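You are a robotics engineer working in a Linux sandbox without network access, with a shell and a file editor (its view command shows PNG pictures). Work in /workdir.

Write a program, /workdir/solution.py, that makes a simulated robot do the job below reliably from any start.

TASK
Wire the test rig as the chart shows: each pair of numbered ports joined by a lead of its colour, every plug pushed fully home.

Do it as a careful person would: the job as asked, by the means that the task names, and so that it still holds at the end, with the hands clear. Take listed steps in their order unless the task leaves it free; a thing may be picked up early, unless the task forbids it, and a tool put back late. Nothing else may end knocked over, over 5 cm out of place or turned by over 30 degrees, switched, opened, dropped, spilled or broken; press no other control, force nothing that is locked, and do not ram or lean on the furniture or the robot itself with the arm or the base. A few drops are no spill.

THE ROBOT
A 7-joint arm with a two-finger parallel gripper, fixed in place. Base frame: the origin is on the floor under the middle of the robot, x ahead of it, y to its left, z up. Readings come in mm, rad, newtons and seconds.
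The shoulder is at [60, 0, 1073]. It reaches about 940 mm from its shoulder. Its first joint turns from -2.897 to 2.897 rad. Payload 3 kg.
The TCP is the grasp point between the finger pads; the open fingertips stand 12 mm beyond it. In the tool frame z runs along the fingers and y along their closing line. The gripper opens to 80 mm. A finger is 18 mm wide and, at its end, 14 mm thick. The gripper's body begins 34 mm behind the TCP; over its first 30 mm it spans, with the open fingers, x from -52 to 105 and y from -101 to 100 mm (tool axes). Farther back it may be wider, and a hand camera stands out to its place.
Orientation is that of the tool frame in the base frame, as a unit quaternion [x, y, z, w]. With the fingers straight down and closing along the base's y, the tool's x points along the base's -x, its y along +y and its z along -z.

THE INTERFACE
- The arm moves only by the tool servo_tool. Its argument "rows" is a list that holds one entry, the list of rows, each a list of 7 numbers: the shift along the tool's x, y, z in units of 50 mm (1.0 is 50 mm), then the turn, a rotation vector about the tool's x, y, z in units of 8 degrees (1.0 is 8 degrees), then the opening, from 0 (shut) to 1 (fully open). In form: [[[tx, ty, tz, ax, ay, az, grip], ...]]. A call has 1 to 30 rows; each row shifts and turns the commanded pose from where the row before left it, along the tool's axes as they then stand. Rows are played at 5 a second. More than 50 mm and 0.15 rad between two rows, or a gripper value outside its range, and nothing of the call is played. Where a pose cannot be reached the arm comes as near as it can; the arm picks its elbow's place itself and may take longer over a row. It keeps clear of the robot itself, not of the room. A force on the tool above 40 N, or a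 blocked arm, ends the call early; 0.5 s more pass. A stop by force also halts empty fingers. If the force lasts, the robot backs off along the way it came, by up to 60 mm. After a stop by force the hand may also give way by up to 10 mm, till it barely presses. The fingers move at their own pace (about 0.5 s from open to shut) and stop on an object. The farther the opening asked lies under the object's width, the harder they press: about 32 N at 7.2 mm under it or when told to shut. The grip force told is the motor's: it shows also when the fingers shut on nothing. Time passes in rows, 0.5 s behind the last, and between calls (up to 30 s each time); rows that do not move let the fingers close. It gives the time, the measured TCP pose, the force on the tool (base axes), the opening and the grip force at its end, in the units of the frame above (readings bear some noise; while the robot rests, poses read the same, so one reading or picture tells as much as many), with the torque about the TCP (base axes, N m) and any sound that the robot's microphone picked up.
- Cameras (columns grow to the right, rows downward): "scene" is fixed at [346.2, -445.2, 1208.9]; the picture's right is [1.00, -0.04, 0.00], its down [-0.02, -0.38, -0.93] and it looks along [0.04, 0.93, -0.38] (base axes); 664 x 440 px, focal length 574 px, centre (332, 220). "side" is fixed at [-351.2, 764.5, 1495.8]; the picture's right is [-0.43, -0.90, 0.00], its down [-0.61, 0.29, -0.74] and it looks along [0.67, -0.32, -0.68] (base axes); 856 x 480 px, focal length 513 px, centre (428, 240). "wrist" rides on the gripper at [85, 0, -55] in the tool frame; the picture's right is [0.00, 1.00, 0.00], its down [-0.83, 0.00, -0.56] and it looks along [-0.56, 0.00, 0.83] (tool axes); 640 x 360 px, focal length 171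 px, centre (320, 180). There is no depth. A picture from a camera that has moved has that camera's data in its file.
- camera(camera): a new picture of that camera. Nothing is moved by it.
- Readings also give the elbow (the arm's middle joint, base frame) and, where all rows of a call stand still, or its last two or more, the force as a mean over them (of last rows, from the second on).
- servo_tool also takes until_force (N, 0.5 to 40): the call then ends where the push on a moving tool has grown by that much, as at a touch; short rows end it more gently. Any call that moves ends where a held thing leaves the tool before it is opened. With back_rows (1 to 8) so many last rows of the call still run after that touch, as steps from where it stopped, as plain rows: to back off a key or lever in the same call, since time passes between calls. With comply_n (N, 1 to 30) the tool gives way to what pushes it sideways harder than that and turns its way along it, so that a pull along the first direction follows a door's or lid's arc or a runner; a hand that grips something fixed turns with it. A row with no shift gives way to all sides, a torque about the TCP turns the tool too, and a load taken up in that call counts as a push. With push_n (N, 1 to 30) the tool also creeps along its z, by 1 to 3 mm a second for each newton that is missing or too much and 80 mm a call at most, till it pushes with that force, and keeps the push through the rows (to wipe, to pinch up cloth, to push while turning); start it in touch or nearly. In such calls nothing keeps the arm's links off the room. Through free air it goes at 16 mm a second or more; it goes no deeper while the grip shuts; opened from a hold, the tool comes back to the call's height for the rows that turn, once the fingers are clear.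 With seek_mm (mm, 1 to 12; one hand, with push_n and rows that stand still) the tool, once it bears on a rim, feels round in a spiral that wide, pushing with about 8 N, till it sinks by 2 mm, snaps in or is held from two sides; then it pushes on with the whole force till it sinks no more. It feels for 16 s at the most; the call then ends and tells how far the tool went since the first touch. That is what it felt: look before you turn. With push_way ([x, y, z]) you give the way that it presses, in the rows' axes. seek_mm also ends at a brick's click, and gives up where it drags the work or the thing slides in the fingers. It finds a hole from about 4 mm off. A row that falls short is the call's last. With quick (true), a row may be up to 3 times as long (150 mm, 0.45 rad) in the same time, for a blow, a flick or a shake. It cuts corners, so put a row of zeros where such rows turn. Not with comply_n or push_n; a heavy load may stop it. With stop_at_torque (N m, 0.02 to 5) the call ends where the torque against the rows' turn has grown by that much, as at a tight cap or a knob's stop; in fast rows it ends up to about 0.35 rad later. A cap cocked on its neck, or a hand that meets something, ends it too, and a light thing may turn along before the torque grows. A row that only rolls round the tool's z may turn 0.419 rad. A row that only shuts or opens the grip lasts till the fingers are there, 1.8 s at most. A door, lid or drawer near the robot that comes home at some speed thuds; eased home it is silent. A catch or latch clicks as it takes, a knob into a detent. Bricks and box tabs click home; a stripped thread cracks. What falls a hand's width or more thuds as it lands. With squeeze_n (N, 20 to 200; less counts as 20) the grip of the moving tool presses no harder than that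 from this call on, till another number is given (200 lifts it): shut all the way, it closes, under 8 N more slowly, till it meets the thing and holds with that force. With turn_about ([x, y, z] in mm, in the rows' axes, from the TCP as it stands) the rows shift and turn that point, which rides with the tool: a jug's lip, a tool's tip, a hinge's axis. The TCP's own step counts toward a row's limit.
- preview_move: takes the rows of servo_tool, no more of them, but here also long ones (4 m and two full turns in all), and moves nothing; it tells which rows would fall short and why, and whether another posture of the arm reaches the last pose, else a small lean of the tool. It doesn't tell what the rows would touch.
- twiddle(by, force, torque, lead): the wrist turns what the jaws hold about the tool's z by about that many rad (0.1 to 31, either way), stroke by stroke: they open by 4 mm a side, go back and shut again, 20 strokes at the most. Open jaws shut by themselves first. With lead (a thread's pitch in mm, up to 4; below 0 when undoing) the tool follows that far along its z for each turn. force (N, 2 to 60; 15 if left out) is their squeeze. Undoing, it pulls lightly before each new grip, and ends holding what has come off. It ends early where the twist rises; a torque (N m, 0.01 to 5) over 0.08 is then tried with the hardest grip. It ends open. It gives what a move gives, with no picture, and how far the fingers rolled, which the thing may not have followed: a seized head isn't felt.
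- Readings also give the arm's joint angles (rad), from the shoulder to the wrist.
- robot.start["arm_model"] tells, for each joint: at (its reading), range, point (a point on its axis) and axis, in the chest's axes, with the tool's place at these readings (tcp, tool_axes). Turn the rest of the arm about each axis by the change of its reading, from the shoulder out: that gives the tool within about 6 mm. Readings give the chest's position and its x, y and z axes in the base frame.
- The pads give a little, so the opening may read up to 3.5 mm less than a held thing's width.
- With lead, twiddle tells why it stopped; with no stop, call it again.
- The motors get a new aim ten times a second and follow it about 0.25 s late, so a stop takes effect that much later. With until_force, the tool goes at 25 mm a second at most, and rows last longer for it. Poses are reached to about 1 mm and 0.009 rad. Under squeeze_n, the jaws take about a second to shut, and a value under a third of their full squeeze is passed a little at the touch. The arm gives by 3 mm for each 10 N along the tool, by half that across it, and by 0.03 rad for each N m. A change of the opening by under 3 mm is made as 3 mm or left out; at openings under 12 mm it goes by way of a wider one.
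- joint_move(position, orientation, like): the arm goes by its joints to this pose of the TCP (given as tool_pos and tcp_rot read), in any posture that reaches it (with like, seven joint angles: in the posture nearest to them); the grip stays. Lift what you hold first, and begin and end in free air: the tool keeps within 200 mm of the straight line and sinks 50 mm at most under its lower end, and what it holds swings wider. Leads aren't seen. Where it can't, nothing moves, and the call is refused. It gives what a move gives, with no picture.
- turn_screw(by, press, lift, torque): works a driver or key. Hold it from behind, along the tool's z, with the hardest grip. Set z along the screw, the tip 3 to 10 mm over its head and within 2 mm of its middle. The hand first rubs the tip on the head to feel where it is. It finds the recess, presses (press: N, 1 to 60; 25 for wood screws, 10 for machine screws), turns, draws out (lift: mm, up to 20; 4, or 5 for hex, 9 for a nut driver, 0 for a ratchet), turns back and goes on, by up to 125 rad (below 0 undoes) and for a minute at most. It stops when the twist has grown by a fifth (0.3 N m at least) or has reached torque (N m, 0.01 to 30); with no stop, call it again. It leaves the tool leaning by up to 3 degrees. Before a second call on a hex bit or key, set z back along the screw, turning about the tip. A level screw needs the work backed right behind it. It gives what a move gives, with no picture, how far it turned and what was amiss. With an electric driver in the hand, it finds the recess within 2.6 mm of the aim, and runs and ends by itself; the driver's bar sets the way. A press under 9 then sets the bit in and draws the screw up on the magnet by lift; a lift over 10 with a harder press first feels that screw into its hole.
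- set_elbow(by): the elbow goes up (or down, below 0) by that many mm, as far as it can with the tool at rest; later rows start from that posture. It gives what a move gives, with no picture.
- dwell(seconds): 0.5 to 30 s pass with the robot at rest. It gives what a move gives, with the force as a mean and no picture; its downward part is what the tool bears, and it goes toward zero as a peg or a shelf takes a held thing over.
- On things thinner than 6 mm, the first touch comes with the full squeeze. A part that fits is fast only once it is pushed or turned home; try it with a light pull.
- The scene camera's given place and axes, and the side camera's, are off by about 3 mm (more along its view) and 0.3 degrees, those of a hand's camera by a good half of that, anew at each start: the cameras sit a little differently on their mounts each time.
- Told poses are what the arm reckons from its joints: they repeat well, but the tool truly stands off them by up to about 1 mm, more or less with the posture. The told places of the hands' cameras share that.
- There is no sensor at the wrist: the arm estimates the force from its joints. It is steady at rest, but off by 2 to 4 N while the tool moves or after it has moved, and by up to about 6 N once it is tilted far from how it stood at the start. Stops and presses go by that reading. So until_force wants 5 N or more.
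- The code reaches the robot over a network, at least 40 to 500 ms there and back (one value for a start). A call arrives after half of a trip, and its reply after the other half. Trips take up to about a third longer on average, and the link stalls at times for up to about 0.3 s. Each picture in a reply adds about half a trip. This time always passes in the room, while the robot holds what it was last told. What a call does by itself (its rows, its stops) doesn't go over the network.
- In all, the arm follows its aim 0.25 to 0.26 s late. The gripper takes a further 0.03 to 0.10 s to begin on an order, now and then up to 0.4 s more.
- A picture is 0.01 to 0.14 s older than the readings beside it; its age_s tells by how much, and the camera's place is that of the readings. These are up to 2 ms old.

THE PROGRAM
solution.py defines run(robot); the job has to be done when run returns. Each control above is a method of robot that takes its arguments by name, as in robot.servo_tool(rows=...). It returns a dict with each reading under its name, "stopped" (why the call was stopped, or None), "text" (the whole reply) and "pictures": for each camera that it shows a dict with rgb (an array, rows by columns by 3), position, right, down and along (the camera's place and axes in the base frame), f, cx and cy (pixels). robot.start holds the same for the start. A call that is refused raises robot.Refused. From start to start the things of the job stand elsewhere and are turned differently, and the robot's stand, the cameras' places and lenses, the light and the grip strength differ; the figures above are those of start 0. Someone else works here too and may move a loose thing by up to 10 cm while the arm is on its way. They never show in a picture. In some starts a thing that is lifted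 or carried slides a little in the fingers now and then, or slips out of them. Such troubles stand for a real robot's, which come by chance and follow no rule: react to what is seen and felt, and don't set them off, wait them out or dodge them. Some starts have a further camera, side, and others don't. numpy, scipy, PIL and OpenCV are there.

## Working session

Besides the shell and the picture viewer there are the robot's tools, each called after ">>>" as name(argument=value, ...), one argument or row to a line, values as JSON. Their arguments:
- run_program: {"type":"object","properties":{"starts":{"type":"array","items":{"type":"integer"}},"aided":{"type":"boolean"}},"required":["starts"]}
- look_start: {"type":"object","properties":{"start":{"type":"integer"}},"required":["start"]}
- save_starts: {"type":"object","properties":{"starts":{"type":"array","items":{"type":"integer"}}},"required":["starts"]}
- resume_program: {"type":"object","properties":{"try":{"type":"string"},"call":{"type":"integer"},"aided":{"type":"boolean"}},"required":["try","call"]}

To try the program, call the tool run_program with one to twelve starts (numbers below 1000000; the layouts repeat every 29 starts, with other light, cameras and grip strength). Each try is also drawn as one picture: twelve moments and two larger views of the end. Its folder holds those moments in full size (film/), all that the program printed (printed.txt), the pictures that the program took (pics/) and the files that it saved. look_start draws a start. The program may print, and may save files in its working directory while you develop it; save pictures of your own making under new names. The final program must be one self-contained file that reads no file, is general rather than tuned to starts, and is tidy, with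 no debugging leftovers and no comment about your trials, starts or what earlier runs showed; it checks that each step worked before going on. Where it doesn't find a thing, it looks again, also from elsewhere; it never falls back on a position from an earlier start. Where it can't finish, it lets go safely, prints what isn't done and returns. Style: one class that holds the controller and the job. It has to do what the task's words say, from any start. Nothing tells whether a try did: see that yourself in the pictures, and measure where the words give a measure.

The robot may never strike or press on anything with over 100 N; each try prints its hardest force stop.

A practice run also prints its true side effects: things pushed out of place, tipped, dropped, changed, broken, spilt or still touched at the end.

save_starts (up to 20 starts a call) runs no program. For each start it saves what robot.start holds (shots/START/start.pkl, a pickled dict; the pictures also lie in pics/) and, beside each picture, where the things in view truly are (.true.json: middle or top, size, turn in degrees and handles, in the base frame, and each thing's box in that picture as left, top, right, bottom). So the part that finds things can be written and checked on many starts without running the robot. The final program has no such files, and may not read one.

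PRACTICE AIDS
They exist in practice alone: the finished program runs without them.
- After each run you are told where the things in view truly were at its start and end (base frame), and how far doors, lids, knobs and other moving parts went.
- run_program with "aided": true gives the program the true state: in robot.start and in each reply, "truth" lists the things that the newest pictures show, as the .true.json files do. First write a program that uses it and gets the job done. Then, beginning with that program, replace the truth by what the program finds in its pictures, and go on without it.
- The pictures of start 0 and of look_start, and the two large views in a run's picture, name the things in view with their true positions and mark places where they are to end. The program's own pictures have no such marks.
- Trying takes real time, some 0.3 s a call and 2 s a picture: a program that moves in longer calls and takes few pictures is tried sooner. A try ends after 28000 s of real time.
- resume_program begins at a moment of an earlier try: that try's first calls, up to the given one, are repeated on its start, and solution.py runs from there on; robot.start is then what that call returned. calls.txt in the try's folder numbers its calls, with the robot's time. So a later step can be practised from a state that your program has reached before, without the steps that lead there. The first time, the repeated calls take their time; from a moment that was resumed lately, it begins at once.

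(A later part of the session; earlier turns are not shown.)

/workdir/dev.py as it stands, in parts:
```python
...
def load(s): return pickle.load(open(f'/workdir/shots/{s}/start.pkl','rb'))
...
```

```bash
cd /workdir; sed -n 800,1250p main.py
```

```text
            line = np.rint(np.vstack([tips[0], without["path"], tips[1]]) - MAP_CORNER).astype(np.int32)
            cv2.polylines(taken, [line[:, ::-1].copy()], False, 0, 22)
        taken = cv2.morphologyEx(taken, cv2.MORPH_OPEN, np.ones((2, 2), np.uint8))
        taken[~self.map["bench"]] = 1
        taken[:, :40 - MAP_CORNER[1]] = taken[:, int(self.edge) - 20 - MAP_CORNER[1]:] = 1
        return cv2.distanceTransform(1 - taken, cv2.DIST_L2, 5)

    def plan_landing(self, plug, ports):
        """The port to serve first, and the free place where the lead's far plug is to come down."""
        places = grid(np.arange(-420, 421, 10), np.arange(100, self.edge - 60, 10))
        free = np.minimum(self.room(plug)[cell(places)], 75) - self.out_of_reach(places)
        for place in self.mishaps:
            free -= 25 * (np.linalg.norm(places - self.place(place[:3]), axis=1) < 50)
        options = []
        for port in ports:
            distance = np.linalg.norm(places - [PORTS[port], 45], axis=1)
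            worth = free - 0.12 * np.abs(distance - 225) - 1000 * (distance > 255)
            options.append((worth.max(), port, places[worth.argmax()]))
        log("landing", *max(options, key=lambda option: option[0]))  #dbg
        return max(options, key=lambda option: option[0])[1:]

    def find_mate(self, port):
        """The loose plug at the far end of the lead in this port, or None if there's any doubt."""
        colour, views = self.port_colours[port], []
        self.rise()
        self.opening = 80.0
        for lean, out, height in ((0.3, 205, 230), (0.9, 215, 230), (0.0, 170, 260)):
            along = PORTS[port] + lean * (self.landing[0] - PORTS[port])
            views.append(self.look_down(np.clip(along, -320, 320), out, height, 0.25))
            plugs = best_plugs([plug for view in views for plug in self.plugs_in(view, self.ports[port], CORD + 65)
                                if plug["colour"] == colour])
            self.map = self.bench_map(views)
            nearest = min(views, key=lambda view: np.linalg.norm(view["origin"] - self.ports[port]))
            start, way = self.cord_end(nearest, self.home_pose(port))
            traced = follow_cord(self.map, colour, start, way + np.pi,
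                                 [self.cord_end(plug["view"], plug["pose"]) for plug in plugs])
            for plug, (cost, _) in zip(plugs, traced):
                unmoved = any(old["mate"] is not None and np.linalg.norm(old["pose"][:2] - plug["pose"][:2]) < 6
                              and abs(wrap(old["pose"][3] - plug["pose"][3])) < 0.2 for old in self.loose)
                astray = np.linalg.norm(self.place(plug["pose"][:3]) - self.landing)
                plug["doubt"] = cost + 14 * unmoved + min(astray / 20, 6) + 10 * max(1 - plug["score"], 0)
            log("mate", self.looks, self.landing, [(*self.place(p["pose"][:3]).round().astype(int).tolist(), round(float(p["score"]), 2), round(float(c), 1), round(float(p["doubt"]), 1)) for p, (c, _) in zip(plugs, traced) if c < 60])  #dbg
            if LOG: dbg_map(self, self.map, plugs, [min(traced, key=lambda t: t[0])[1]] if traced else [])  #dbg
            plugs.sort(key=lambda plug: plug["doubt"])
            if plugs and plugs[0]["doubt"] < min([18] + [plug["doubt"] - 7 for plug in plugs[1:]]):
                return plugs[0]
        return None

    def free_cord(self):
        """A pose on a loose lead's cord where the fingers have room to pinch it, or None."""
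        room = self.map["mask"].max(0)
        options = []
        for colour in {self.port_colours[pair[0]] for pair in self.open_pairs()}:
            own = ndi.gaussian_filter(self.map["mask"][colour], 1.5)
            places = np.argwhere((own > 0.45) & (own >= ndi.maximum_filter(own, 3) - 0.02))[::3] + MAP_CORNER
            usable = (np.abs(places[:, 0]) < 520) & (places[:, 1] < self.edge - 20) & (self.out_of_reach(places) < 25)
            usable &= (places[:, 1] > 20) | (np.abs(places[:, 0]) > 270)
            for pair in self.pairs:
                if pair[0] in self.plugged and self.port_colours[pair[0]] == colour:
                    usable &= sum(np.linalg.norm(places - [PORTS[port], 32], axis=1) for port in pair) > CORD + 25
            for place in places[usable]:
                for yaw in self.facing + np.arange(12) * np.pi / 12:
                    pose = np.r_[self.spot(*place, 2), yaw, 0]
                    on_cord = own[cell(self.place(on_axis(pose, np.arange(-14, 15, 4))))].min()
                    if on_cord > 0.3 and self.lowest_grasp(pose)[0] < 13.5:
                        beside = on_plug(pose, grid(np.arange(-24, 25, 3), np.r_[-30:-5:3, 6:31:3], [0]))
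                        missed = sum(np.linalg.norm(pose[:2] - place[:2]) < 30 for place in self.mishaps)
                        options.append((8 * room[cell(self.place(beside))].mean() - on_cord + missed, pose))
        return min(options, key=lambda option: option[0])[1] if options else None

    # ---------------------------------------------------------------- handling

    def measure(self, plug):
        """Look at a plug closely from two sides, ending above it. Gives the views and its pose."""
        colour, pose, views = plug["colour"], plug["pose"], []
        self.rise()
        self.opening = 30.0
        for _ in range(4):
            left = heading(pose[3] + np.pi / 2)
            aside = 0.0 if views else 65 * left * np.sign(left @ (self.spot(0, 200, 0) - pose[:3]))
            self.move(np.r_[pose[:2], self.bench + CLEAR_HEIGHT] + 25 * heading(pose[3]) + aside,
                      None if views else self.reachable_yaw(pose))
            views.append(self.look())
            seen = [other["pose"] for other in self.plugs_in(views[-1], pose, 32)
                    if other["colour"] == colour and np.linalg.norm(other["pose"][:2] - pose[:2]) < 16]
            if not seen:
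                log("pick: NOT THERE", self.looks)  #dbg
                break
            before, pose = pose, min(seen, key=lambda other: np.linalg.norm(other[:2] - pose[:2]))
            if abs(wrap(pose[3] - before[3])) > 0.5:
                log("pick: TURNED", self.looks)  #dbg
                views = []
            elif len(views) == 2:
                pose = np.r_[(pose[:3] + before[:3]) / 2, pose[3:]]
                pose = max((fit_plug(views, colour, pose + [0, 0, lift, 0, 0], (6, 6, 6, 0.3, 0.2)) for lift in (0, 5)),
                           key=lambda fit: sum(shape_score(view, colour, fit)[0] for view in views))
                pose[2] = max(pose[2] - 0.7, self.bench + PLUG_RADIUS)
                return views, pose
        return [], None

    def pick(self, plug):
        """Take a plug by its body, pin forward, and lift it off the bench."""
        views, pose = self.measure(plug)
        if pose is None:
            return False
        hemmed = self.clutter(views[-1], pose, np.arange(-11, 12, 1), np.arange(7, 27, 1))
        height, roll = self.lowest_grasp(pose)
        log("pick", self.looks, self.reply["t"], COLOURS[plug["colour"]], self.place(pose[:3]), "h", pose[2] - self.bench, "yaw", float(np.degrees(self.angles[0] - self.facing)), "rise", float(np.degrees(pose[4])), "shape", np.array([shape_score(v, plug["colour"], pose)[0] for v in views]), "hemmed", hemmed, "tcp", height, roll)  #dbg
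        if height > pose[2] - self.bench + GRIP_DEPTH + 2.5:
            return False
        self.opening = 19.0 if hemmed > 0.03 else 22.0
        if not self.close_on(np.r_[pose[:2], self.bench + height], pose[3], roll):
            return False
        self.held = np.array([0, 0, pose[2] - self.position[2], 0, pose[4]])
        return self.holds_plug() and self.shift(30 * UP, step=5, until_force=9) and self.holds_plug()

    def close_on(self, target, yaw, roll=0.0):
        """Lower the open fingers to target, feeling for the last stretch, and shut them."""
        yaw = self.angles[0] + wrap(yaw - self.angles[0])
        if not self.follow([(target + rise * UP, (yaw, 0, roll)) for rise in (55, 22)], step=16):
            return False
        if not self.move(target, yaw, 0, roll, step=5, until_force=7):
            log("  TOUCHED at", self.position[2] - target[2])  #dbg
            if self.position[2] > target[2] + 4.5:
                return False
        self.grip(0.0)
        log("  grip", self.reply["opening"], self.reply["grasp_force"], (self.position - target) @ self.hand, self.reply["force"], self.reply["joint angles"])  #dbg
        return True

    def lift_clear(self, guarded):
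        """Lift the held lead till it hangs free above the landing place; guarded, feel for snags."""
        along, out = self.place(self.aim)
        top = self.spot(np.clip(along, -300, 300), np.clip(out, 130, self.edge - 110), HANG_HEIGHT)
        options = dict(step=20, until_force=10) if guarded else dict(step=24)
        if not (self.move(top, **options)
                and self.move(self.spot(self.landing[0], self.landing[1] - 40, HANG_HEIGHT), self.facing, step=24)):
            log("LIFT stopped", self.reply["stopped"], self.position[2] - self.bench)  #dbg
            return False
        self.raise_elbow()
        return True

    def lay_out(self, port):
        """Set the far plug of the hanging lead down, and lay its cord toward the port."""
        level = (self.facing, 0, 0)
        return self.holds_plug() and self.follow(
            [(self.aim - 55 * UP, level), (self.spot(PORTS[port], 8, 90), level)], step=18)

    def held_pose(self, colour):
        """The pose of the plug in the fingers, in the hand's axes; None if none is seen there."""
        view = self.look()
        view.update(origin=(view["origin"] - self.position) @ self.hand, axes=self.hand.T @ view["axes"])

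        def beyond_pads(local):
            return (local[:, 0] < -10) | (np.abs(local[:, 1]) < 4.2)

        def change(pose):
            return (((pose - self.held) / [2.5, np.inf, 2.0, np.inf, 0.1]) ** 2).sum()

        guesses = [self.held + [x, 0, z, 0, rise]
                   for x, z, rise in grid([-8, -4, 0, 4, 8], [-2, 0, 2, 4], np.radians(np.arange(-30, 31, 6)))]
        shifts = grid([-2, 0, 2], [0])
        guess = max(guesses, key=lambda pose: shape_score(view, colour, pose, shifts).max() - 0.03 * change(pose) ** 0.5)
        pose = fit_plug([view], colour, guess, (1.5, 1.5, 2.0, 0.003, 0.15), beyond_pads)
        shape = shape_score(view, colour, pose)[0]
        pose += BLUR_BIAS
        log("  held", self.looks, pose[:3], float(np.degrees(pose[4])), "shape", shape, "expected", self.held[[0, 2]], float(np.degrees(self.held[4])), "change", change(pose), "opening", self.reply["opening"])  #dbg
        if shape < 0.55:
            return None
        return (pose + self.held) / 2 if change(pose) < 2 else pose

    def insert(self, port):
        """Bring the held plug to the port, feel it in and press it home. True if it's left there."""
        for attempt in range(3):
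            if not (self.move(self.spot(PORTS[port], 8, 90), self.facing, step=22) and self.holds_plug()):
                return False
            held = self.held_pose(self.port_colours[port])
            if held is None or not -0.42 < held[4] < 0.22 or not -6 < held[0] < 10:
                return False
            angles = (self.facing, held[4], 0.0)
            tip = on_axis(held, TIP)
            usual = np.median(self.entry_errors[-5:], axis=0) if self.entry_errors else 0.0
            start = self.ports[port] - 5 * self.inward - hand_axes(angles) @ tip + usual
            if self.follow([(start + 45 * UP, angles), (start, angles)], step=12) and self.holds_plug():
                if np.linalg.norm(self.position - start) > 0.8:
                    self.follow([(start, angles)])
                t0, p0 = self.reply["t"], self.position - start  #dbg
                snapped = self.push(9, 5, seek_mm=4 + attempt)
                error = self.position + self.hand @ tip - self.ports[port]
                depth = error @ self.inward
                log("  seek", port + 1, "start", p0 @ self.hand, "err", error @ hand_axes((self.facing, 0, 0)), "dt", self.reply["t"] - t0, "ang", np.degrees(self.angles - angles), (self.reply["stopped"] or "none")[17:45], self.reply["opening"], "snap" * snapped)  #dbg
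                if snapped or (depth > 3 and self.holds_plug()):
                    if self.press_and_release(snapped) or self.settle(port):
                        self.entry_errors.append(error - depth * self.inward)
                        self.plugged.add(port)
                    return port in self.plugged
                self.shift(-(max(depth, 0) + 7) * self.inward, step=4)
            self.rise()
        return False

    def press_and_release(self, snapped=False):
        """Press the held plug on into its port, giving way sideways, and let go. True if it snapped."""
        for force in (22, 30):
            snapped |= self.push(force, 10, comply_n=2)
            log("  press", force, "out", float(self.place(self.position)[1]), np.array(self.reply["force"]) @ self.hand, (self.reply["stopped"] or "")[17:60], "snap" * snapped)  #dbg
            if snapped:
                break
        self.push(4, 5, comply_n=2)
        self.grip(18.0)
        self.rise()
        return snapped

    def standing_out(self, view, port):
        """How far the plug in a port stands out of it; None if no plug is seen there."""
        colour, home = self.port_colours[port], self.home_pose(port)
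        view = dict(view, origin=(view["origin"] - home[:3]) @ plug_axes(home), axes=plug_axes(home).T @ view["axes"])
        guesses = [np.array([-x, 0, 0, 0, 0.0]) for x in range(0, 13, 2)]
        guess = max(guesses, key=lambda pose: shape_score(view, colour, pose)[0] + pose[0] / 100)
        pose = fit_plug([view], colour, guess, (4, 1.5, 0.1, 0.02, 0.005), lambda local: local[:, 0] < 2)
        shape = shape_score(view, colour, pose)[0]
        log("  port", port + 1, self.looks, pose[:3], "shape", shape)  #dbg
        return -pose[0] if shape > 0.4 and abs(pose[1]) < 3 else None

    def grip_in_port(self, port, gap=0.0):
        """Take hold of the plug that sits in a port; False if the fingers find none."""
        self.rise()
        self.opening = 18.0
        self.held = np.array([1, 0, 1 - GRIP_DEPTH, 0, 0.0])
        target = self.spot(PORTS[port], FRONT + gap + 1, PORT_HEIGHT + GRIP_DEPTH - 1)
        self.move(target + 55 * UP, self.facing)
        if self.close_on(target, self.facing) and self.holds_plug():
            return True
        self.grip(18.0)
        self.rise()
        return False

    def settle(self, port):
        """See whether a port's plug is home, and press it again if not. True if it's home."""
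        for _ in range(3):
            gap = self.standing_out(self.look_down(PORTS[port], 70, 145, 0.0), port)
            if gap is not None and gap < HOME_GAP:
                return True
            log("SETTLE", port + 1, gap)  #dbg
            if not self.grip_in_port(port, gap or 0.0):
                return False
            if self.press_and_release() or gap is None:
                return True
        self.unplug(port)
        return False

    def unplug(self, port):
        """Draw the plug out of a port and keep hold of it."""
        if not self.grip_in_port(port):
            return False
        self.shift(-28 * self.inward, step=2)
        log("UNPLUG", port + 1, self.reply["force"], self.reply["opening"], self.reply["stopped"])  #dbg
        if not self.holds_plug() or self.place(self.position)[1] < FRONT + 18:
            self.grip(18.0)
            self.rise()
            return False
        self.plugged.discard(port)
        return self.rise()

    def put_down(self):
        """Lay what the fingers hold on the freest part of the bench nearby."""
        if self.opening == 0 and self.reply["opening"] > 1.5:
            places = grid(np.arange(-400, 401, 10), np.arange(110, self.edge - 60, 10))
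            worth = (np.minimum(self.room(None)[cell(places)], 55) - self.out_of_reach(places)
                     - 0.1 * np.linalg.norm(places - self.place(self.aim), axis=1))
            for port in self.half_wired():
                worth -= 1000 * (np.linalg.norm(places - [PORTS[port], 32], axis=1) > CORD - 70)
            self.landing = places[worth.argmax()]
            log("PUT DOWN", self.landing, self.reply["opening"])  #dbg
            if self.move(self.spot(*self.landing, CLEAR_HEIGHT), step=20, until_force=10):
                self.move(self.spot(*self.landing, 17), step=5, until_force=6)
            elif self.position[2] > self.bench + CLEAR_HEIGHT:
                self.move(np.r_[self.aim[:2], self.bench + CLEAR_HEIGHT], step=20, until_force=10)
        self.grip(max(self.opening, self.reply["opening"] + 8, 18.0))
        self.rise()

    # ----------------------------------------------------------------- the job

    def half_wired(self):
        return [port for pair in self.pairs for port in pair if set(pair) & self.plugged == {port}]

    def open_pairs(self):
        return [pair for pair in self.pairs if not set(pair) <= self.plugged]

    def pair_of(self, port):
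        return next(pair for pair in self.pairs if port in pair)

    def begin_lead(self):
        """Put one plug of a new lead into a port."""
        self.survey()
        plug, pair = self.choose(self.open_pairs())
        if plug is None:
            self.draw_out_lead()
            return
        port, self.landing = self.plan_landing(plug, pair)
        self.loose = [other for other in self.loose if other is not plug and other is not plug["mate"]]
        guarded = any(self.cover(wired, end) > 0 for wired in self.pairs if wired[0] in self.plugged
                      for end in (plug, plug["mate"] or plug))
        if not (self.pick(plug) and self.lift_clear(guarded) and self.lay_out(port) and self.insert(port)):
            log("FAILED first", port + 1)  #dbg
            self.mishaps.append(plug["pose"])
            self.put_down()

    def finish_lead(self, first):
        """Put the loose plug of the lead in port first into that port's partner."""
        port = sum(self.pair_of(first)) - first
        for _ in range(3):
            plug = self.find_mate(first)
            if plug is None or self.grasp_cost(plug) > 9:
                log("FAILED mate", first + 1, plug and self.grasp_cost(plug))  #dbg
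                break
            self.landing = self.place(plug["pose"][:3])
            if self.pick(plug) and self.rise() and self.insert(port):
                return
            log("FAILED second", port + 1)  #dbg
            self.mishaps.append(plug["pose"])
            self.put_down()
        self.lay_out_anew(first)

    def lay_out_anew(self, first):
        """When a lead's loose plug can't be had, take the lead out again and lay it elsewhere."""
        self.mishaps.append(self.spot(*self.landing, 0))
        self.survey()
        port, self.landing = self.plan_landing(None, self.pair_of(first))
        if not self.unplug(first):
            if not self.settle(first):
                self.plugged.discard(first)
            self.put_down()
        elif not (self.lift_clear(True) and self.lay_out(port) and self.insert(port)):
            self.put_down()

    def draw_out_lead(self):
        """When no plug can be had, move a lead by its cord to a free part of the bench."""
        pose = self.free_cord()
        log("DRAW OUT", None if pose is None else self.place(pose[:3]))  #dbg
        if pose is None:
            return
        self.mishaps.append(pose)
        places = grid(np.arange(-400, 401, 10), np.arange(110, self.edge - 80, 10))
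        worth = ndi.uniform_filter(self.room(None), (120, 1))[cell(places)] - self.out_of_reach(places)
        self.landing = places[worth.argmax()]
        self.opening = 22.0
        self.move(np.r_[pose[:2], self.bench + CLEAR_HEIGHT], self.reachable_yaw(pose))
        if self.close_on(np.r_[pose[:2], self.bench + 11.5], pose[3]) and self.reply["opening"] > 1.5 \
                and self.lift_clear(True):
            ends = self.landing[0] + np.array([1, -1]) * 80 * (np.sign(self.landing[0]) or 1)
            self.move(self.spot(ends[0], self.landing[1], 250), step=24)
            self.move(self.spot(ends[1], self.landing[1], 40), step=15)
            self.grip(22.0)
        self.put_down()

    def check_ports(self):
        """Look along the row of ports and see to every plug that doesn't look fully home."""
        self.rise()
        self.opening = 18.0
        doubtful = []
        for group in np.array_split(np.arange(len(PORTS)), 5):
            view = self.look_down(PORTS[group].mean(), 70, 145, 0.0)
            gaps = {port: self.standing_out(view, port) for port in group.tolist() if port in self.plugged}
            doubtful += [port for port, gap in gaps.items() if gap is None or gap > HOME_GAP]
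        for port in doubtful:
            if not self.settle(port):
                self.plugged.discard(port)
                self.put_down()

    def wire(self):
        for _ in range(40):
            if self.half_wired():
                self.finish_lead(self.half_wired()[0])
            else:
                self.begin_lead()
            if not self.open_pairs():
                self.check_ports()
                if not self.open_pairs():
                    return

    def work(self):
        """Do the job, and tell what is left of it."""
        if not self.find_rig():
            return "the rig was not found"
        if not self.read_chart():
            return "the chart could not be read"
        try:
            self.wire()
        except self.robot.Refused as refusal:
            print(f"A move was refused: {refusal}")
            self.put_down()
        self.rise()
        self.opening = 80.0
        self.move(self.spot(0, 170, 260), self.facing)
        self.look()  #dbg
        log("END", self.reply["t"], self.open_pairs())  #dbg
        return ", ".join(f"{a + 1}-{b + 1} not joined" for a, b in self.open_pairs())


def dbg_map(w, bench, plugs, paths):  #dbg
    im = np.ascontiguousarray(bench["rgb"].transpose(1, 0, 2))  #dbg
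    for path in paths:  #dbg
        for q in path[::2] - MAP_CORNER: cv2.circle(im, (int(q[0]), int(q[1])), 0, (255, 255, 255), 1)  #dbg
    for p in plugs:  #dbg
        a, b = (w.place(on_axis(p["pose"], [0, TIP])) - MAP_CORNER).astype(int).tolist()  #dbg
        cv2.line(im, a, b, (255, 255, 0), 1); cv2.circle(im, a, 2, (0, 0, 0), -1)  #dbg
    cv2.imwrite(f"map{w.looks:03d}.jpg", im[60:560, 50:1150, ::-1])  #dbg
def run(robot):
    global LOG, JOINTS  #dbg
    LOG, JOINTS = open("log.txt", "w"), open("joints.txt", "w")  #dbg
    left = Wiring(robot).work()
    print(f"Not done: {left}." if left else "The rig is wired.")
```

```bash
cd /workdir; ls runs runs/010* | head -60; cat sm.py; cat mm.py; cat mkexp.py; cat exp_head.py; cat t3.py
```

```text
runs:
002_start0
003_start0
004_start0
005_start0
005_start12
005_start14
005_start19
005_start2
005_start4
005_start6
005_start9
006_start19
006_start2
006_start6
007_start0
007_start2
007_start9
008_start12
008_start2
008_start9
009_start12
010_start12
010_start14
010_start19
010_start2
010_start6
010_start9

runs/010_start12:
cal.npy
calls.txt
film
film.png
joints.txt
log.txt
map014.jpg
map018.jpg
map025.jpg
map029.jpg
map036.jpg
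map040.jpg
map047.jpg
map051.jpg
map058.jpg
map062.jpg
map069.jpg
map074.jpg
map075.jpg
map076.jpg
map083.jpg
map087.jpg
pics
printed.txt
solution.py

runs/010_start14:
cal.npy
calls.txt
film
import sys,glob,re,numpy as np
for d in sorted(glob.glob(f'/workdir/runs/{sys.argv[1]}_*'),key=lambda d:int(d.split('start')[1])):
    try: L=open(d+'/log.txt').read().splitlines()
    except Exception: print(d,'nolog');continue
    seeks=[l for l in L if l.startswith('  seek')]
    dts=[float(re.search(r'dt ([\d.]+)',l)[1]) for l in seeks]
    g=[float(l.split()[2]) for l in L if l.startswith('  grip')]
    gaps=[-float(re.search(r'\[(-?[\d.]+)',l)[1]) for l in L if l.startswith('  port')][-14:]
    p=[l for l in L if l.startswith('  press')]
    print('==',d.split('/')[-1],L[-1][:40],'| seeks',len(seeks),'snap@seek',sum('snap' in l for l in seeks),'dt',np.round(np.median(dts),1) if dts else '',max(dts,default=0),'p30',sum('press 30' in l for l in p),'grip',np.median(g) if g else '','gaps',min(gaps,default=0),max(gaps,default=0))
    if len(sys.argv)>2: continue
    n=0
    for l in L:
        if re.search(r'[A-Z]{4}|OFF',l) and not l.startswith('END'):
            n+=1
            if n<=12: print('    ',l[:150])
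    if n>12: print('     ...',n)
from dev import *
import sys
r=sys.argv[1];x0,x1=int(sys.argv[2])+550,int(sys.argv[3])+550
ims=[np.array(Image.open(f'runs/{r}/map{int(n):03d}.jpg'))[40:420,x0:x1] for n in sys.argv[4:]]
montage(ims,max(1,min(len(ims),1700//(x1-x0))),'v/a.png')
import sys,numpy as np
s=open('main.py').read()
s=s[:s.index('def run(robot)')]+open('exp_head.py').read()+f"CAL={np.load(f'runs/{sys.argv[1]}/cal.npy').tolist()}\n"+sys.stdin.read()
open('solution.py','w').write(s)
class Exp(Wiring):
    pass
def setup(robot, cal):
    global LOG, JOINTS
    LOG, JOINTS = open("log.txt", "w"), open("joints.txt", "w")
    w = Exp(robot); w.place_rig(cal[:4]); w.mount = np.array(cal[4:10]); w.port_colours = np.array(cal[10:], int); w.opening = 0.0; w.edge = 290
    return w
def show(w, tag):
    log(tag, w.reply["t"], "out", float(w.place(w.position)[1]), "al", float(w.place(w.position)[0]), "h", w.position[2] - w.bench, "ang", np.degrees(Rotation.from_matrix(w.hand).as_euler("ZYX") - [w.facing, 0, 0]), "F", np.array(w.reply["force"]) @ hand_axes(w.angles), w.reply["opening"], (w.reply["stopped"] or "")[:70], [l for l in w.reply["text"].splitlines() if "heard" in l or "mean" in l])
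from dev import *
import main as m, sys
class W(m.Wiring):
    def __init__(s): s.mount=np.zeros(6);s.plugged=set();s.looks=0;s.mishaps=[];s.edge=400
def view(w,f):
    v=w.view_of(pic(f));v['free']=np.ones(v['rgb'].shape[:2],np.float32);return v
if __name__=='__main__':
  for s in [0,2,4,6,9,12,14,19]:
    w=W();w.port_colours=np.array([0,0,0,2,1,0,2,2,0,1,2,0,0,0])
    v=view(w,wr(f'005_start{s}')[3])
    print(s,[len(m.chart_wires(v,l)) for l in (7,9,12,16,21)],w.chart_pairs(v))
```

```bash
cd /workdir; for d in runs/010*; do echo $d; grep -E "^elbow|OFF|STOP" $d/log.txt 2>/dev/null | head -20; done 2>/dev/null | cut -c1-220 | head -120
```

```text
runs/010_start12
elbow [1.21, 0.88, 0.4, 1.19, -0.11, 1.35, 0.76] [1.37, 0.84, 0.14, 1.19, 0.09, 1.35, 0.66] [-0.26, 0.42, 0.32] 1.4 None
elbow [0.71, 0.12, 0.46, 1.82, -0.05, 1.21, 0.4] [0.97, 0.1, 0.19, 1.83, -0.02, 1.21, 0.38] [0.19, 0.4, -0.2] 1.4 None
elbow [0.52, 0.36, 0.41, 2.02, -0.12, 1.09, 0.21] [0.88, 0.34, 0.03, 2.02, 0.03, 1.09, 0.1] [-0.07, 0.06, 0.14] 2.3 None
elbow [0.55, 0.13, 0.63, 1.82, -0.08, 1.22, 0.41] [0.91, 0.1, 0.26, 1.82, -0.02, 1.22, 0.38] [0.09, 0.48, -0.06] 1.6 None
elbow [0.55, 0.36, 0.38, 2.02, -0.1, 1.08, 0.21] [0.88, 0.34, 0.03, 2.02, 0.03, 1.09, 0.11] [0.03, 0.18, 0.14] 1.5 None
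elbow [1.79, 0.11, -0.63, 1.84, 0.08, 1.21, 0.35] [1.01, 0.1, 0.18, 1.83, -0.01, 1.21, 0.41] [-0.24, 0.12, 0.04] 2.4 None
elbow [0.87, 0.38, -0.32, 1.98, 0.05, 1.09, -0.27] [0.56, 0.36, 0.0, 1.98, -0.07, 1.1, -0.18] [-0.55, 0.18, 0.08] 2.3 None
runs/010_start14
elbow [0.14, 0.43, 0.59, 1.99, -0.05, 1.02, 0.74] [0.58, 0.37, 0.12, 1.99, 0.17, 1.03, 0.59] [0.25, 0.2, 0.09] 1.7 None
elbow [-0.08, 0.17, -0.38, 2.3, -0.09, 0.96, -0.4] [-0.5, 0.16, 0.05, 2.3, -0.17, 0.97, -0.34] [0.34, 0.08, 0.01] 2.6 None
elbow [-0.23, 0.16, 0.46, 2.36, -0.02, 0.88, 0.25] [0.28, 0.14, -0.05, 2.36, 0.08, 0.88, 0.17] [0.16, 0.13, 0.39] 2.1 None
elbow [0.01, 0.17, -0.47, 2.3, -0.06, 0.96, -0.42] [-0.53, 0.16, 0.08, 2.3, -0.17, 0.97, -0.34] [0.04, 0.02, -0.19] 1.9 None
elbow [-0.07, 0.12, 0.44, 2.36, 0.07, 0.96, 0.32] [0.43, 0.11, -0.06, 2.35, 0.14, 0.96, 0.27] [0.31, -0.02, 0.03] 2.7 None
elbow [1.66, 0.43, -1.16, 1.67, 0.41, 1.31, 0.44] [0.72, 0.21, -0.04, 1.68, 0.01, 1.25, 0.69] [0.42, 0.55, 0.52] 2.9 None
elbow [-0.05, 0.17, -0.41, 2.3, -0.08, 0.96, -0.4] [-0.48, 0.15, 0.03, 2.3, -0.16, 0.97, -0.35] [0.04, -0.0, 0.33] 1.9 None
elbow REFUSED
elbow [-1.46, -0.95, 1.63, 1.39, 0.95, 1.62, 0.29] [-2.06, -0.39, 2.76, 1.46, 0.15, 1.32, 0.69] [-0.09, -0.23, 0.8] 2.7 None
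elbow [-1.83, -0.47, 2.38, 2.03, 0.53, 1.04, 0.24] [0.52, 0.35, 0.08, 2.05, 0.14, 0.95, 0.5] [0.72, 0.23, 0.41] 4.8 None
elbow [-0.07, 0.16, -0.39, 2.31, -0.08, 0.95, -0.4] [-0.48, 0.16, 0.03, 2.3, -0.16, 0.97, -0.34] [1.04, 0.42, 0.05] 1.9 None
elbow [-1.27, -0.61, 0.91, 2.31, 0.49, 1.28, -0.62] [-0.21, -0.35, -0.0, 2.33, -0.0, 1.16, -0.21] [-0.29, -0.56, 0.46] 2.8 None
elbow [-0.37, 0.03, 0.32, 2.46, -0.03, 0.96, -0.03] [-0.37, 0.04, 0.32, 2.46, -0.03, 0.95, -0.03] [0.72, -0.28, -0.49] 1.6 None
elbow [-0.13, 0.13, 0.5, 2.36, 0.06, 0.95, 0.34] [0.4, 0.11, -0.02, 2.36, 0.14, 0.95, 0.28] [0.01, -0.44, -0.29] 2.8 None
elbow [0.02, 0.12, 0.35, 2.36, 0.08, 0.95, 0.33] [0.35, 0.11, 0.03, 2.36, 0.13, 0.96, 0.29] [0.45, -0.94, -0.01] 1.8 None
OFF 834.7 [-0.5, -0.48, -3.84] [-0.649, 0.105, 0.03, 1.834, 0.0, 1.206, -0.614] [-1.0, -0.6, 1.0]
runs/010_start19
elbow [1.08, 0.42, 0.39, 1.95, 0.04, 1.04, 0.65] [1.38, 0.39, 0.07, 1.95, 0.18, 1.05, 0.55] [0.11, -0.17, 0.26] 1.6 None
elbow [0.76, 0.22, -0.43, 2.23, -0.04, 0.98, -0.43] [0.23, 0.21, 0.11, 2.22, -0.18, 1.0, -0.33] [0.25, 0.45, 0.02] 2.7 None
elbow [-0.02, -0.49, 1.0, 2.2, 0.43, 1.24, -0.0] [1.09, -0.24, 0.04, 2.22, 0.01, 1.16, 0.34] [-0.07, 0.16, -0.38] 2.8 None
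elbow [1.1, 0.08, -0.38, 2.4, 0.01, 0.96, -0.08] [0.72, 0.08, 0.01, 2.4, -0.03, 0.96, -0.04] [0.01, -0.18, -0.0] 1.8 None
elbow [-0.04, -0.36, 0.56, 2.27, 0.2, 1.18, -0.36] [0.57, -0.3, 0.02, 2.28, 0.01, 1.16, -0.21] [0.24, 0.13, -0.24] 2.0 None
OFF 214.9 [1.7, 2.24, 1.94] [0.733, 0.536, 0.143, 2.04, -0.122, 0.602, 0.169] [0.1, -1.5, -0.9]
elbow [0.27, 0.09, 0.45, 2.4, -0.07, 0.97, -0.02] [0.68, 0.08, 0.04, 2.4, -0.03, 0.97, -0.05] [0.93, -0.78, 0.2] 1.7 None
elbow [1.13, 0.41, 0.34, 1.95, 0.06, 1.04, 0.64] [1.39, 0.39, 0.07, 1.95, 0.18, 1.05, 0.55] [-0.01, -0.63, -0.36] 1.5 None
elbow [0.79, 0.16, 0.35, 2.3, 0.06, 0.97, 0.32] [1.23, 0.15, -0.1, 2.3, 0.14, 0.99, 0.25] [0.85, -0.28, -0.1] 1.8 None
elbow [0.83, 0.15, 0.3, 2.31, 0.07, 0.97, 0.3] [1.28, 0.15, -0.15, 2.3, 0.15, 0.98, 0.25] [-0.01, 0.4, -0.48] 2.4 None
OFF 518.7 [0.82, 0.3, -5.86] [2.859, 0.48, -1.737, 1.993, 0.503, 1.271, 2.021] [0.1, -1.5, -2.7]
OFF 521.1 [-63.42, 92.44, -6.16] [2.859, 0.478, -1.737, 1.993, 0.501, 1.271, 2.012] [0.1, -1.6, -2.7]
elbow REFUSED
elbow [2.86, 0.48, -1.74, 1.99, 0.5, 1.27, 2.01] [2.86, 0.48, -1.74, 1.99, 0.5, 1.27, 2.01] [0.0, 0.0, 0.0] 1.5 None
elbow [2.0, 0.35, -1.01, 2.28, 0.41, 0.97, -0.08] [1.05, 0.18, -0.05, 2.29, 0.08, 0.91, 0.16] [0.26, -0.37, 0.49] 2.7 None
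elbow [0.72, 0.22, -0.39, 2.22, -0.05, 0.99, -0.43] [0.23, 0.21, 0.11, 2.22, -0.18, 0.99, -0.33] [-0.23, 0.07, 0.16] 1.8 None
elbow REFUSED
elbow [-0.64, -0.24, 2.05, 1.8, 0.22, 1.24, 0.56] [-1.16, -0.13, 2.63, 1.8, 0.07, 1.22, 0.66] [0.47, 0.06, 0.24] 2.1 None
elbow [-1.11, -0.44, 2.34, 2.07, 0.5, 1.04, 0.15] [1.27, 0.32, 0.0, 2.09, 0.14, 0.95, 0.4] [0.01, 0.32, -0.39] 4.9 None
elbow [0.81, 0.23, -0.48, 2.22, -0.03, 0.99, -0.44] [0.21, 0.21, 0.13, 2.22, -0.19, 0.99, -0.32] [-0.11, 0.29, 0.26] 2.0 None
runs/010_start2
elbow [-0.04, -0.16, 0.57, 2.11, 0.09, 1.17, -0.3] [0.52, -0.13, 0.04, 2.11, 0.0, 1.16, -0.23] [0.02, 0.41, 0.08] 1.8 None
elbow [0.66, 0.29, 0.45, 2.13, -0.04, 1.04, 0.34] [1.1, 0.26, -0.0, 2.13, 0.11, 1.04, 0.23] [-0.28, 0.23, 0.22] 1.5 None
elbow [0.41, 0.21, 0.32, 2.22, -0.1, 1.02, 0.01] [0.76, 0.2, -0.03, 2.22, -0.02, 1.02, -0.05] [0.04, -0.27, 0.1] 1.3 None
elbow [2.11, 0.58, -0.78, 1.3, 0.4, 1.42, 0.56] [1.53, 0.47, 0.04, 1.31, -0.02, 1.37, 0.78] [0.38, 0.07, -0.44] 2.1 None
elbow [-0.42, -0.26, 1.58, 1.93, 0.28, 1.23, 0.26] [0.76, 0.01, 0.5, 1.94, -0.01, 1.19, 0.47] [0.03, -0.13, 0.14] 3.5 None
elbow [0.63, 0.34, 0.41, 2.09, -0.09, 0.97, 0.3] [1.14, 0.32, -0.12, 2.09, 0.12, 0.99, 0.16] [-0.48, 0.29, -0.05] 1.6 None
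elbow [1.05, 0.22, -0.33, 2.22, 0.06, 1.02, -0.11] [0.77, 0.2, -0.04, 2.22, -0.02, 1.02, -0.06] [0.02, -0.53, 0.12] 1.3 None
elbow [1.97, 0.66, -0.76, 1.17, 0.43, 1.47, 0.49] [1.48, 0.55, 0.0, 1.18, 0.0, 1.42, 0.7] [-0.59, 0.1, 0.42] 2.8 None
elbow [0.67, 0.34, -0.31, 2.04, -0.02, 1.05, -0.42] [0.45, 0.32, -0.08, 2.04, -0.11, 1.05, -0.36] [-0.47, -0.1, -0.34] 1.1 None
elbow [0.74, 0.4, 0.76, 1.54, -0.28, 1.32, 0.74] [1.33, 0.31, 0.04, 1.54, -0.02, 1.29, 0.57] [-0.03, -0.27, 0.04] 1.9 None
elbow [0.3, 0.32, 0.3, 2.1, -0.17, 0.98, -0.09] [0.48, 0.31, 0.12, 2.11, -0.1, 0.97, -0.13] [-0.52, 0.12, -0.19] 1.1 None
runs/010_start6
elbow [0.82, 0.42, -0.37, 1.92, 0.06, 1.11, -0.36] [0.56, 0.4, -0.08, 1.93, -0.06, 1.11, -0.27] [-0.07, -0.47, 0.12] 1.4 None
OFF 117.5 [2.3, 1.34, 2.28] [0.733, 0.815, 0.246, 1.545, -0.23, 0.85, 0.267] [0.2, 0.4, -0.9]
elbow [0.52, 0.34, 0.32, 2.03, -0.1, 1.08, 0.11] [0.8, 0.32, 0.02, 2.04, 0.0, 1.08, 0.03] [0.22, -0.13, -0.22] 1.3 None
elbow [0.79, 0.46, 0.39, 1.87, -0.07, 1.12, 0.43] [1.15, 0.43, 0.0, 1.87, 0.12, 1.12, 0.3] [0.19, -0.01, -0.42] 1.5 None
OFF 325.0 [2.24, 1.7, 2.38] [0.719, 0.803, 0.211, 1.555, -0.195, 0.85, 0.216] [-0.3, 1.2, 0.3]
elbow [0.78, 0.46, 0.4, 1.88, -0.08, 1.12, 0.43] [1.14, 0.43, 0.0, 1.87, 0.11, 1.13, 0.3] [0.43, 0.15, 0.32] 1.6 None
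OFF 478.7 [1.36, 1.44, 2.38] [1.121, 0.894, -0.009, 1.365, 0.031, 0.923, 0.311] [-0.2, 0.9, -0.7]
OFF 692.2 [2.64, 1.1, 2.48] [0.995, 0.918, 0.213, 1.353, -0.218, 0.894, 0.475] [-0.2, 1.2, -1.4]
elbow [1.01, 0.66, 0.33, 1.58, -0.09, 1.15, 0.55] [1.24, 0.63, 0.06, 1.58, 0.09, 1.16, 0.45] [0.01, 0.1, 0.32] 1.3 None
OFF 731.0 [2.3, 1.0, 1.9] [1.203, 1.042, 0.0, 1.206, 0.016, 0.902, 0.405] [-0.7, 0.7, -1.0]
runs/010_start9
elbow [-1.0, 0.15, -0.35, 2.32, -0.13, 0.95, -0.47] [-1.37, 0.14, 0.02, 2.32, -0.2, 0.95, -0.42] [0.48, -0.01, -0.2] 1.4 None
elbow [-1.62, -0.59, 0.62, 2.42, 0.34, 1.25, -0.41] [-0.92, -0.47, 0.02, 2.43, 0.01, 1.18, -0.12] [0.02, -0.38, -0.18] 2.0 None
elbow [-0.96, -0.0, 0.48, 2.5, 0.11, 0.93, 0.22] [-0.96, -0.0, 0.48, 2.5, 0.11, 0.93, 0.22] [-0.34, -0.59, -0.28] 2.3 None
elbow [-0.7, 0.28, 0.59, 2.18, 0.04, 0.96, 0.65] [-0.25, 0.24, 0.13, 2.18, 0.19, 0.98, 0.55] [0.1, 0.05, 0.48] 1.6 None
elbow [-0.18, 0.0, -0.3, 2.5, 0.12, 0.93, 0.22] [-0.18, 0.0, -0.3, 2.5, 0.12, 0.93, 0.22] [0.7, -0.55, -0.26] 2.0 None
elbow [-0.41, -0.05, -0.53, 2.55, -0.09, 0.94, -0.09] [-0.91, -0.04, -0.03, 2.55, -0.06, 0.94, -0.11] [-0.21, -0.32, 0.14] 1.6 None
elbow REFUSED
elbow [2.17, -0.59, -1.88, 1.57, -0.56, 1.4, 1.13] [2.43, -0.37, -2.29, 1.59, -0.28, 1.31, 0.97] [0.81, 0.16, 0.04] 1.4 None
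elbow [1.99, -0.48, -2.14, 2.16, -0.32, 0.94, 0.84] [-0.19, 0.26, 0.01, 2.17, 0.17, 0.91, 0.49] [0.06, -0.11, 0.21] 4.3 None
elbow [-0.55, -0.05, -0.4, 2.55, -0.07, 0.94, -0.1] [-0.87, -0.04, -0.07, 2.55, -0.06, 0.93, -0.11] [0.03, 0.04, 0.3] 1.3 None
elbow [-1.26, 0.04, 0.37, 2.49, -0.04, 0.85, -0.07] [-0.93, 0.04, 0.04, 2.49, -0.03, 0.86, -0.08] [0.05, -0.03, -0.23] 1.5 None
elbow [-0.59, 0.26, 0.48, 2.19, 0.08, 0.96, 0.62] [-0.25, 0.24, 0.14, 2.18, 0.18, 0.98, 0.55] [0.26, -0.43, 0.38] 1.4 None
elbow [-0.88, -0.03, -0.52, 1.98, -0.01, 1.18, -0.6] [-0.87, -0.03, -0.52, 1.98, -0.01, 1.18, -0.6] [-0.47, 0.4, 0.52] 1.6 None
elbow [-0.68, 0.12, -0.47, 2.4, -0.04, 0.86, -0.34] [-1.07, 0.11, -0.09, 2.4, -0.1, 0.87, -0.29] [0.11, -0.15, 0.09] 1.5 None
elbow [-0.59, 0.27, 0.48, 2.18, 0.08, 0.96, 0.62] [-0.25, 0.24, 0.13, 2.18, 0.19, 0.97, 0.54] [-0.48, -0.75, -0.2] 1.5 None
elbow [-0.95, 0.15, -0.54, 1.78, 0.08, 1.23, -0.72] [-1.32, 0.14, -0.14, 1.77, 0.02, 1.23, -0.68] [0.41, 0.12, -0.12] 1.6 None
OFF 570.6 [2.1, -1.4, 1.7] [-1.033, 0.443, 0.045, 2.197, -0.072, 0.529, -0.154] [0.3, -0.8, 0.6]
elbow [-0.59, 0.26, 0.48, 2.18, 0.07, 0.96, 0.63] [-0.26, 0.24, 0.14, 2.18, 0.18, 0.97, 0.55] [-0.2, -0.37, -0.2] 1.4 None
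elbow [-0.79, -0.0, 0.31, 2.5, 0.11, 0.94, 0.23] [-0.79, -0.0, 0.31, 2.5, 0.11, 0.94, 0.23] [-0.52, -0.33, 0.18] 1.4 None
elbow [-0.55, 0.26, 0.44, 2.18, 0.09, 0.97, 0.62] [-0.24, 0.24, 0.13, 2.18, 0.19, 0.97, 0.55] [-0.22, -0.13, -0.02] 1.4 None
```

```bash
cd /workdir; awk '$1>505 && $1<535' runs/010_start19/joints.txt | cut -c1-170; echo; grep -n "\-2.06\|-1.46" runs/010_start14/joints.txt | head -3; awk '$1>560 && $1<580' runs/010_start14/joints.txt | head -0; python - <<'E'
import pickle,glob
s=pickle.load(open(sorted(glob.glob('shots/*/start.pkl'))[0],'rb'))
print(s['arm_model'])
E
cat runs/010_start19/calls.txt | sed -n 1,5p
```

```text
506.2 [236.0, 525.0, 814.0] [1.88, 0.56, -0.6, 2.17, 0.57, 0.58, 1.92] 30.1 [0.2, -0.9, 0.8] None []
508.8 [224.0, 548.0, 776.0] [1.9, 0.69, -0.57, 2.09, 0.69, 0.53, 1.9] 22.1 [1.7, -0.2, 0.1] None []
510.5 [224.0, 548.0, 755.0] [1.87, 0.74, -0.53, 2.07, 0.72, 0.5, 1.88] 22.1 [2.4, -0.7, 0.1] None []
511.7 [224.0, 548.0, 755.0] [1.87, 0.74, -0.53, 2.07, 0.72, 0.5, 1.88] 10.9 [2.5, -0.7, 0.2] None []
513.7 [224.0, 548.0, 785.0] [1.9, 0.67, -0.58, 2.09, 0.66, 0.54, 1.92] 10.9 [1.0, 0.5, -0.5] None []
517.3 [201.0, 525.0, 1110.0] [2.86, 0.48, -1.74, 1.99, 0.5, 1.27, 2.02] 10.9 [0.2, -1.5, -2.7] None []
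518.7 [202.0, 525.0, 1109.0] [2.86, 0.48, -1.74, 1.99, 0.5, 1.27, 2.02] 10.9 [0.1, -1.5, -2.7] None []
519.8 [202.0, 525.0, 1109.0] [2.86, 0.48, -1.74, 1.99, 0.5, 1.27, 2.01] 10.9 [0.0, -1.5, -2.8] None []
521.1 [202.0, 525.0, 1109.0] [2.86, 0.48, -1.74, 1.99, 0.5, 1.27, 2.01] 10.9 [0.1, -1.6, -2.7] None []
522.6 [202.0, 525.0, 1109.0] [2.86, 0.48, -1.74, 1.99, 0.5, 1.27, 2.01] 10.9 [0.0, -1.7, -2.7] None []
529.4 [395.0, 483.0, 856.0] [1.81, 0.66, -0.87, 2.04, 0.71, 0.78, -0.28] 10.7 [1.1, -0.8, -0.4] None []
530.6 [420.0, 479.0, 832.0] [1.71, 0.72, -0.81, 1.99, 0.75, 0.76, -0.34] 10.7 [0.1, -0.9, -1.0] None []
531.6 [419.0, 479.0, 832.0] [1.71, 0.72, -0.81, 1.98, 0.75, 0.77, -0.34] 10.7 [-0.2, -1.3, -0.9] None []
534.4 [400.0, 460.0, 776.0] [1.67, 0.78, -0.73, 2.02, 0.82, 0.72, -0.39] 10.7 [-0.2, -1.3, 0.3] None []

38:104.3 [478.0, 404.0, 813.0] [0.1, 0.65, 0.66, 2.06, -0.66, 0.65, -2.06] 30.4 [-1.9, 0.2, 1.4] None []
44:114.6 [496.0, 470.0, 812.0] [0.23, 0.78, 0.64, 1.82, -0.65, 0.77, -2.06] 10.6 [-2.1, 0.7, 0.7] None []
150:437.2 [542.0, 468.0, 1114.0] [-1.46, -0.95, 1.63, 1.39, 0.95, 1.62, 0.29] 10.9 [-3.1, -0.4, 1.2] None []
{'at': [1.38143, -0.52639, 0.01292, 2.53963, 0.00698, 1.1294, 1.38981], 'range': [[-2.86234, 2.86234], [-1.72788, 1.72788], [-2.86234, 2.86234], [0.10472, 3.03687], [-2.86234, 2.86234], [-0.57596, 3.12414], [-3.64774, 2.07694]], 'point': [[60.0, 0.0, 0.0], [60.0, 0.0, 0.0], [30.1, -155.9, 273.2], [42.5, -85.7, 314.7], [110.8, 290.5, 224.8], [110.8, 290.5, 224.8], [126.7, 376.9, 117.7]], 'axis': [[0.0, 0.0, 1.0], [-0.9821, 0.1882, 0.0], [-0.0946, -0.4935, 0.8646], [-0.9842, 0.1772, -0.0065], [0.1629, 0.8889, -0.4282], [-0.9836, 0.1802, -0.0001], [-0.0001, -0.0012, -1.0]], 'slides': [False, False, False, False, False, False, False], 'tcp': [126.7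, 376.8, 17.7], 'tool_axes': [[-1.0, 0.0002, 0.0001], [0.0002, 1.0, -0.0012], [-0.0001, -0.0012, -1.0]]}
1 2.1 s servo_tool
2 2.4 s camera
3 4.4 s servo_tool
4 4.7 s camera
5 7.1 s servo_tool
```

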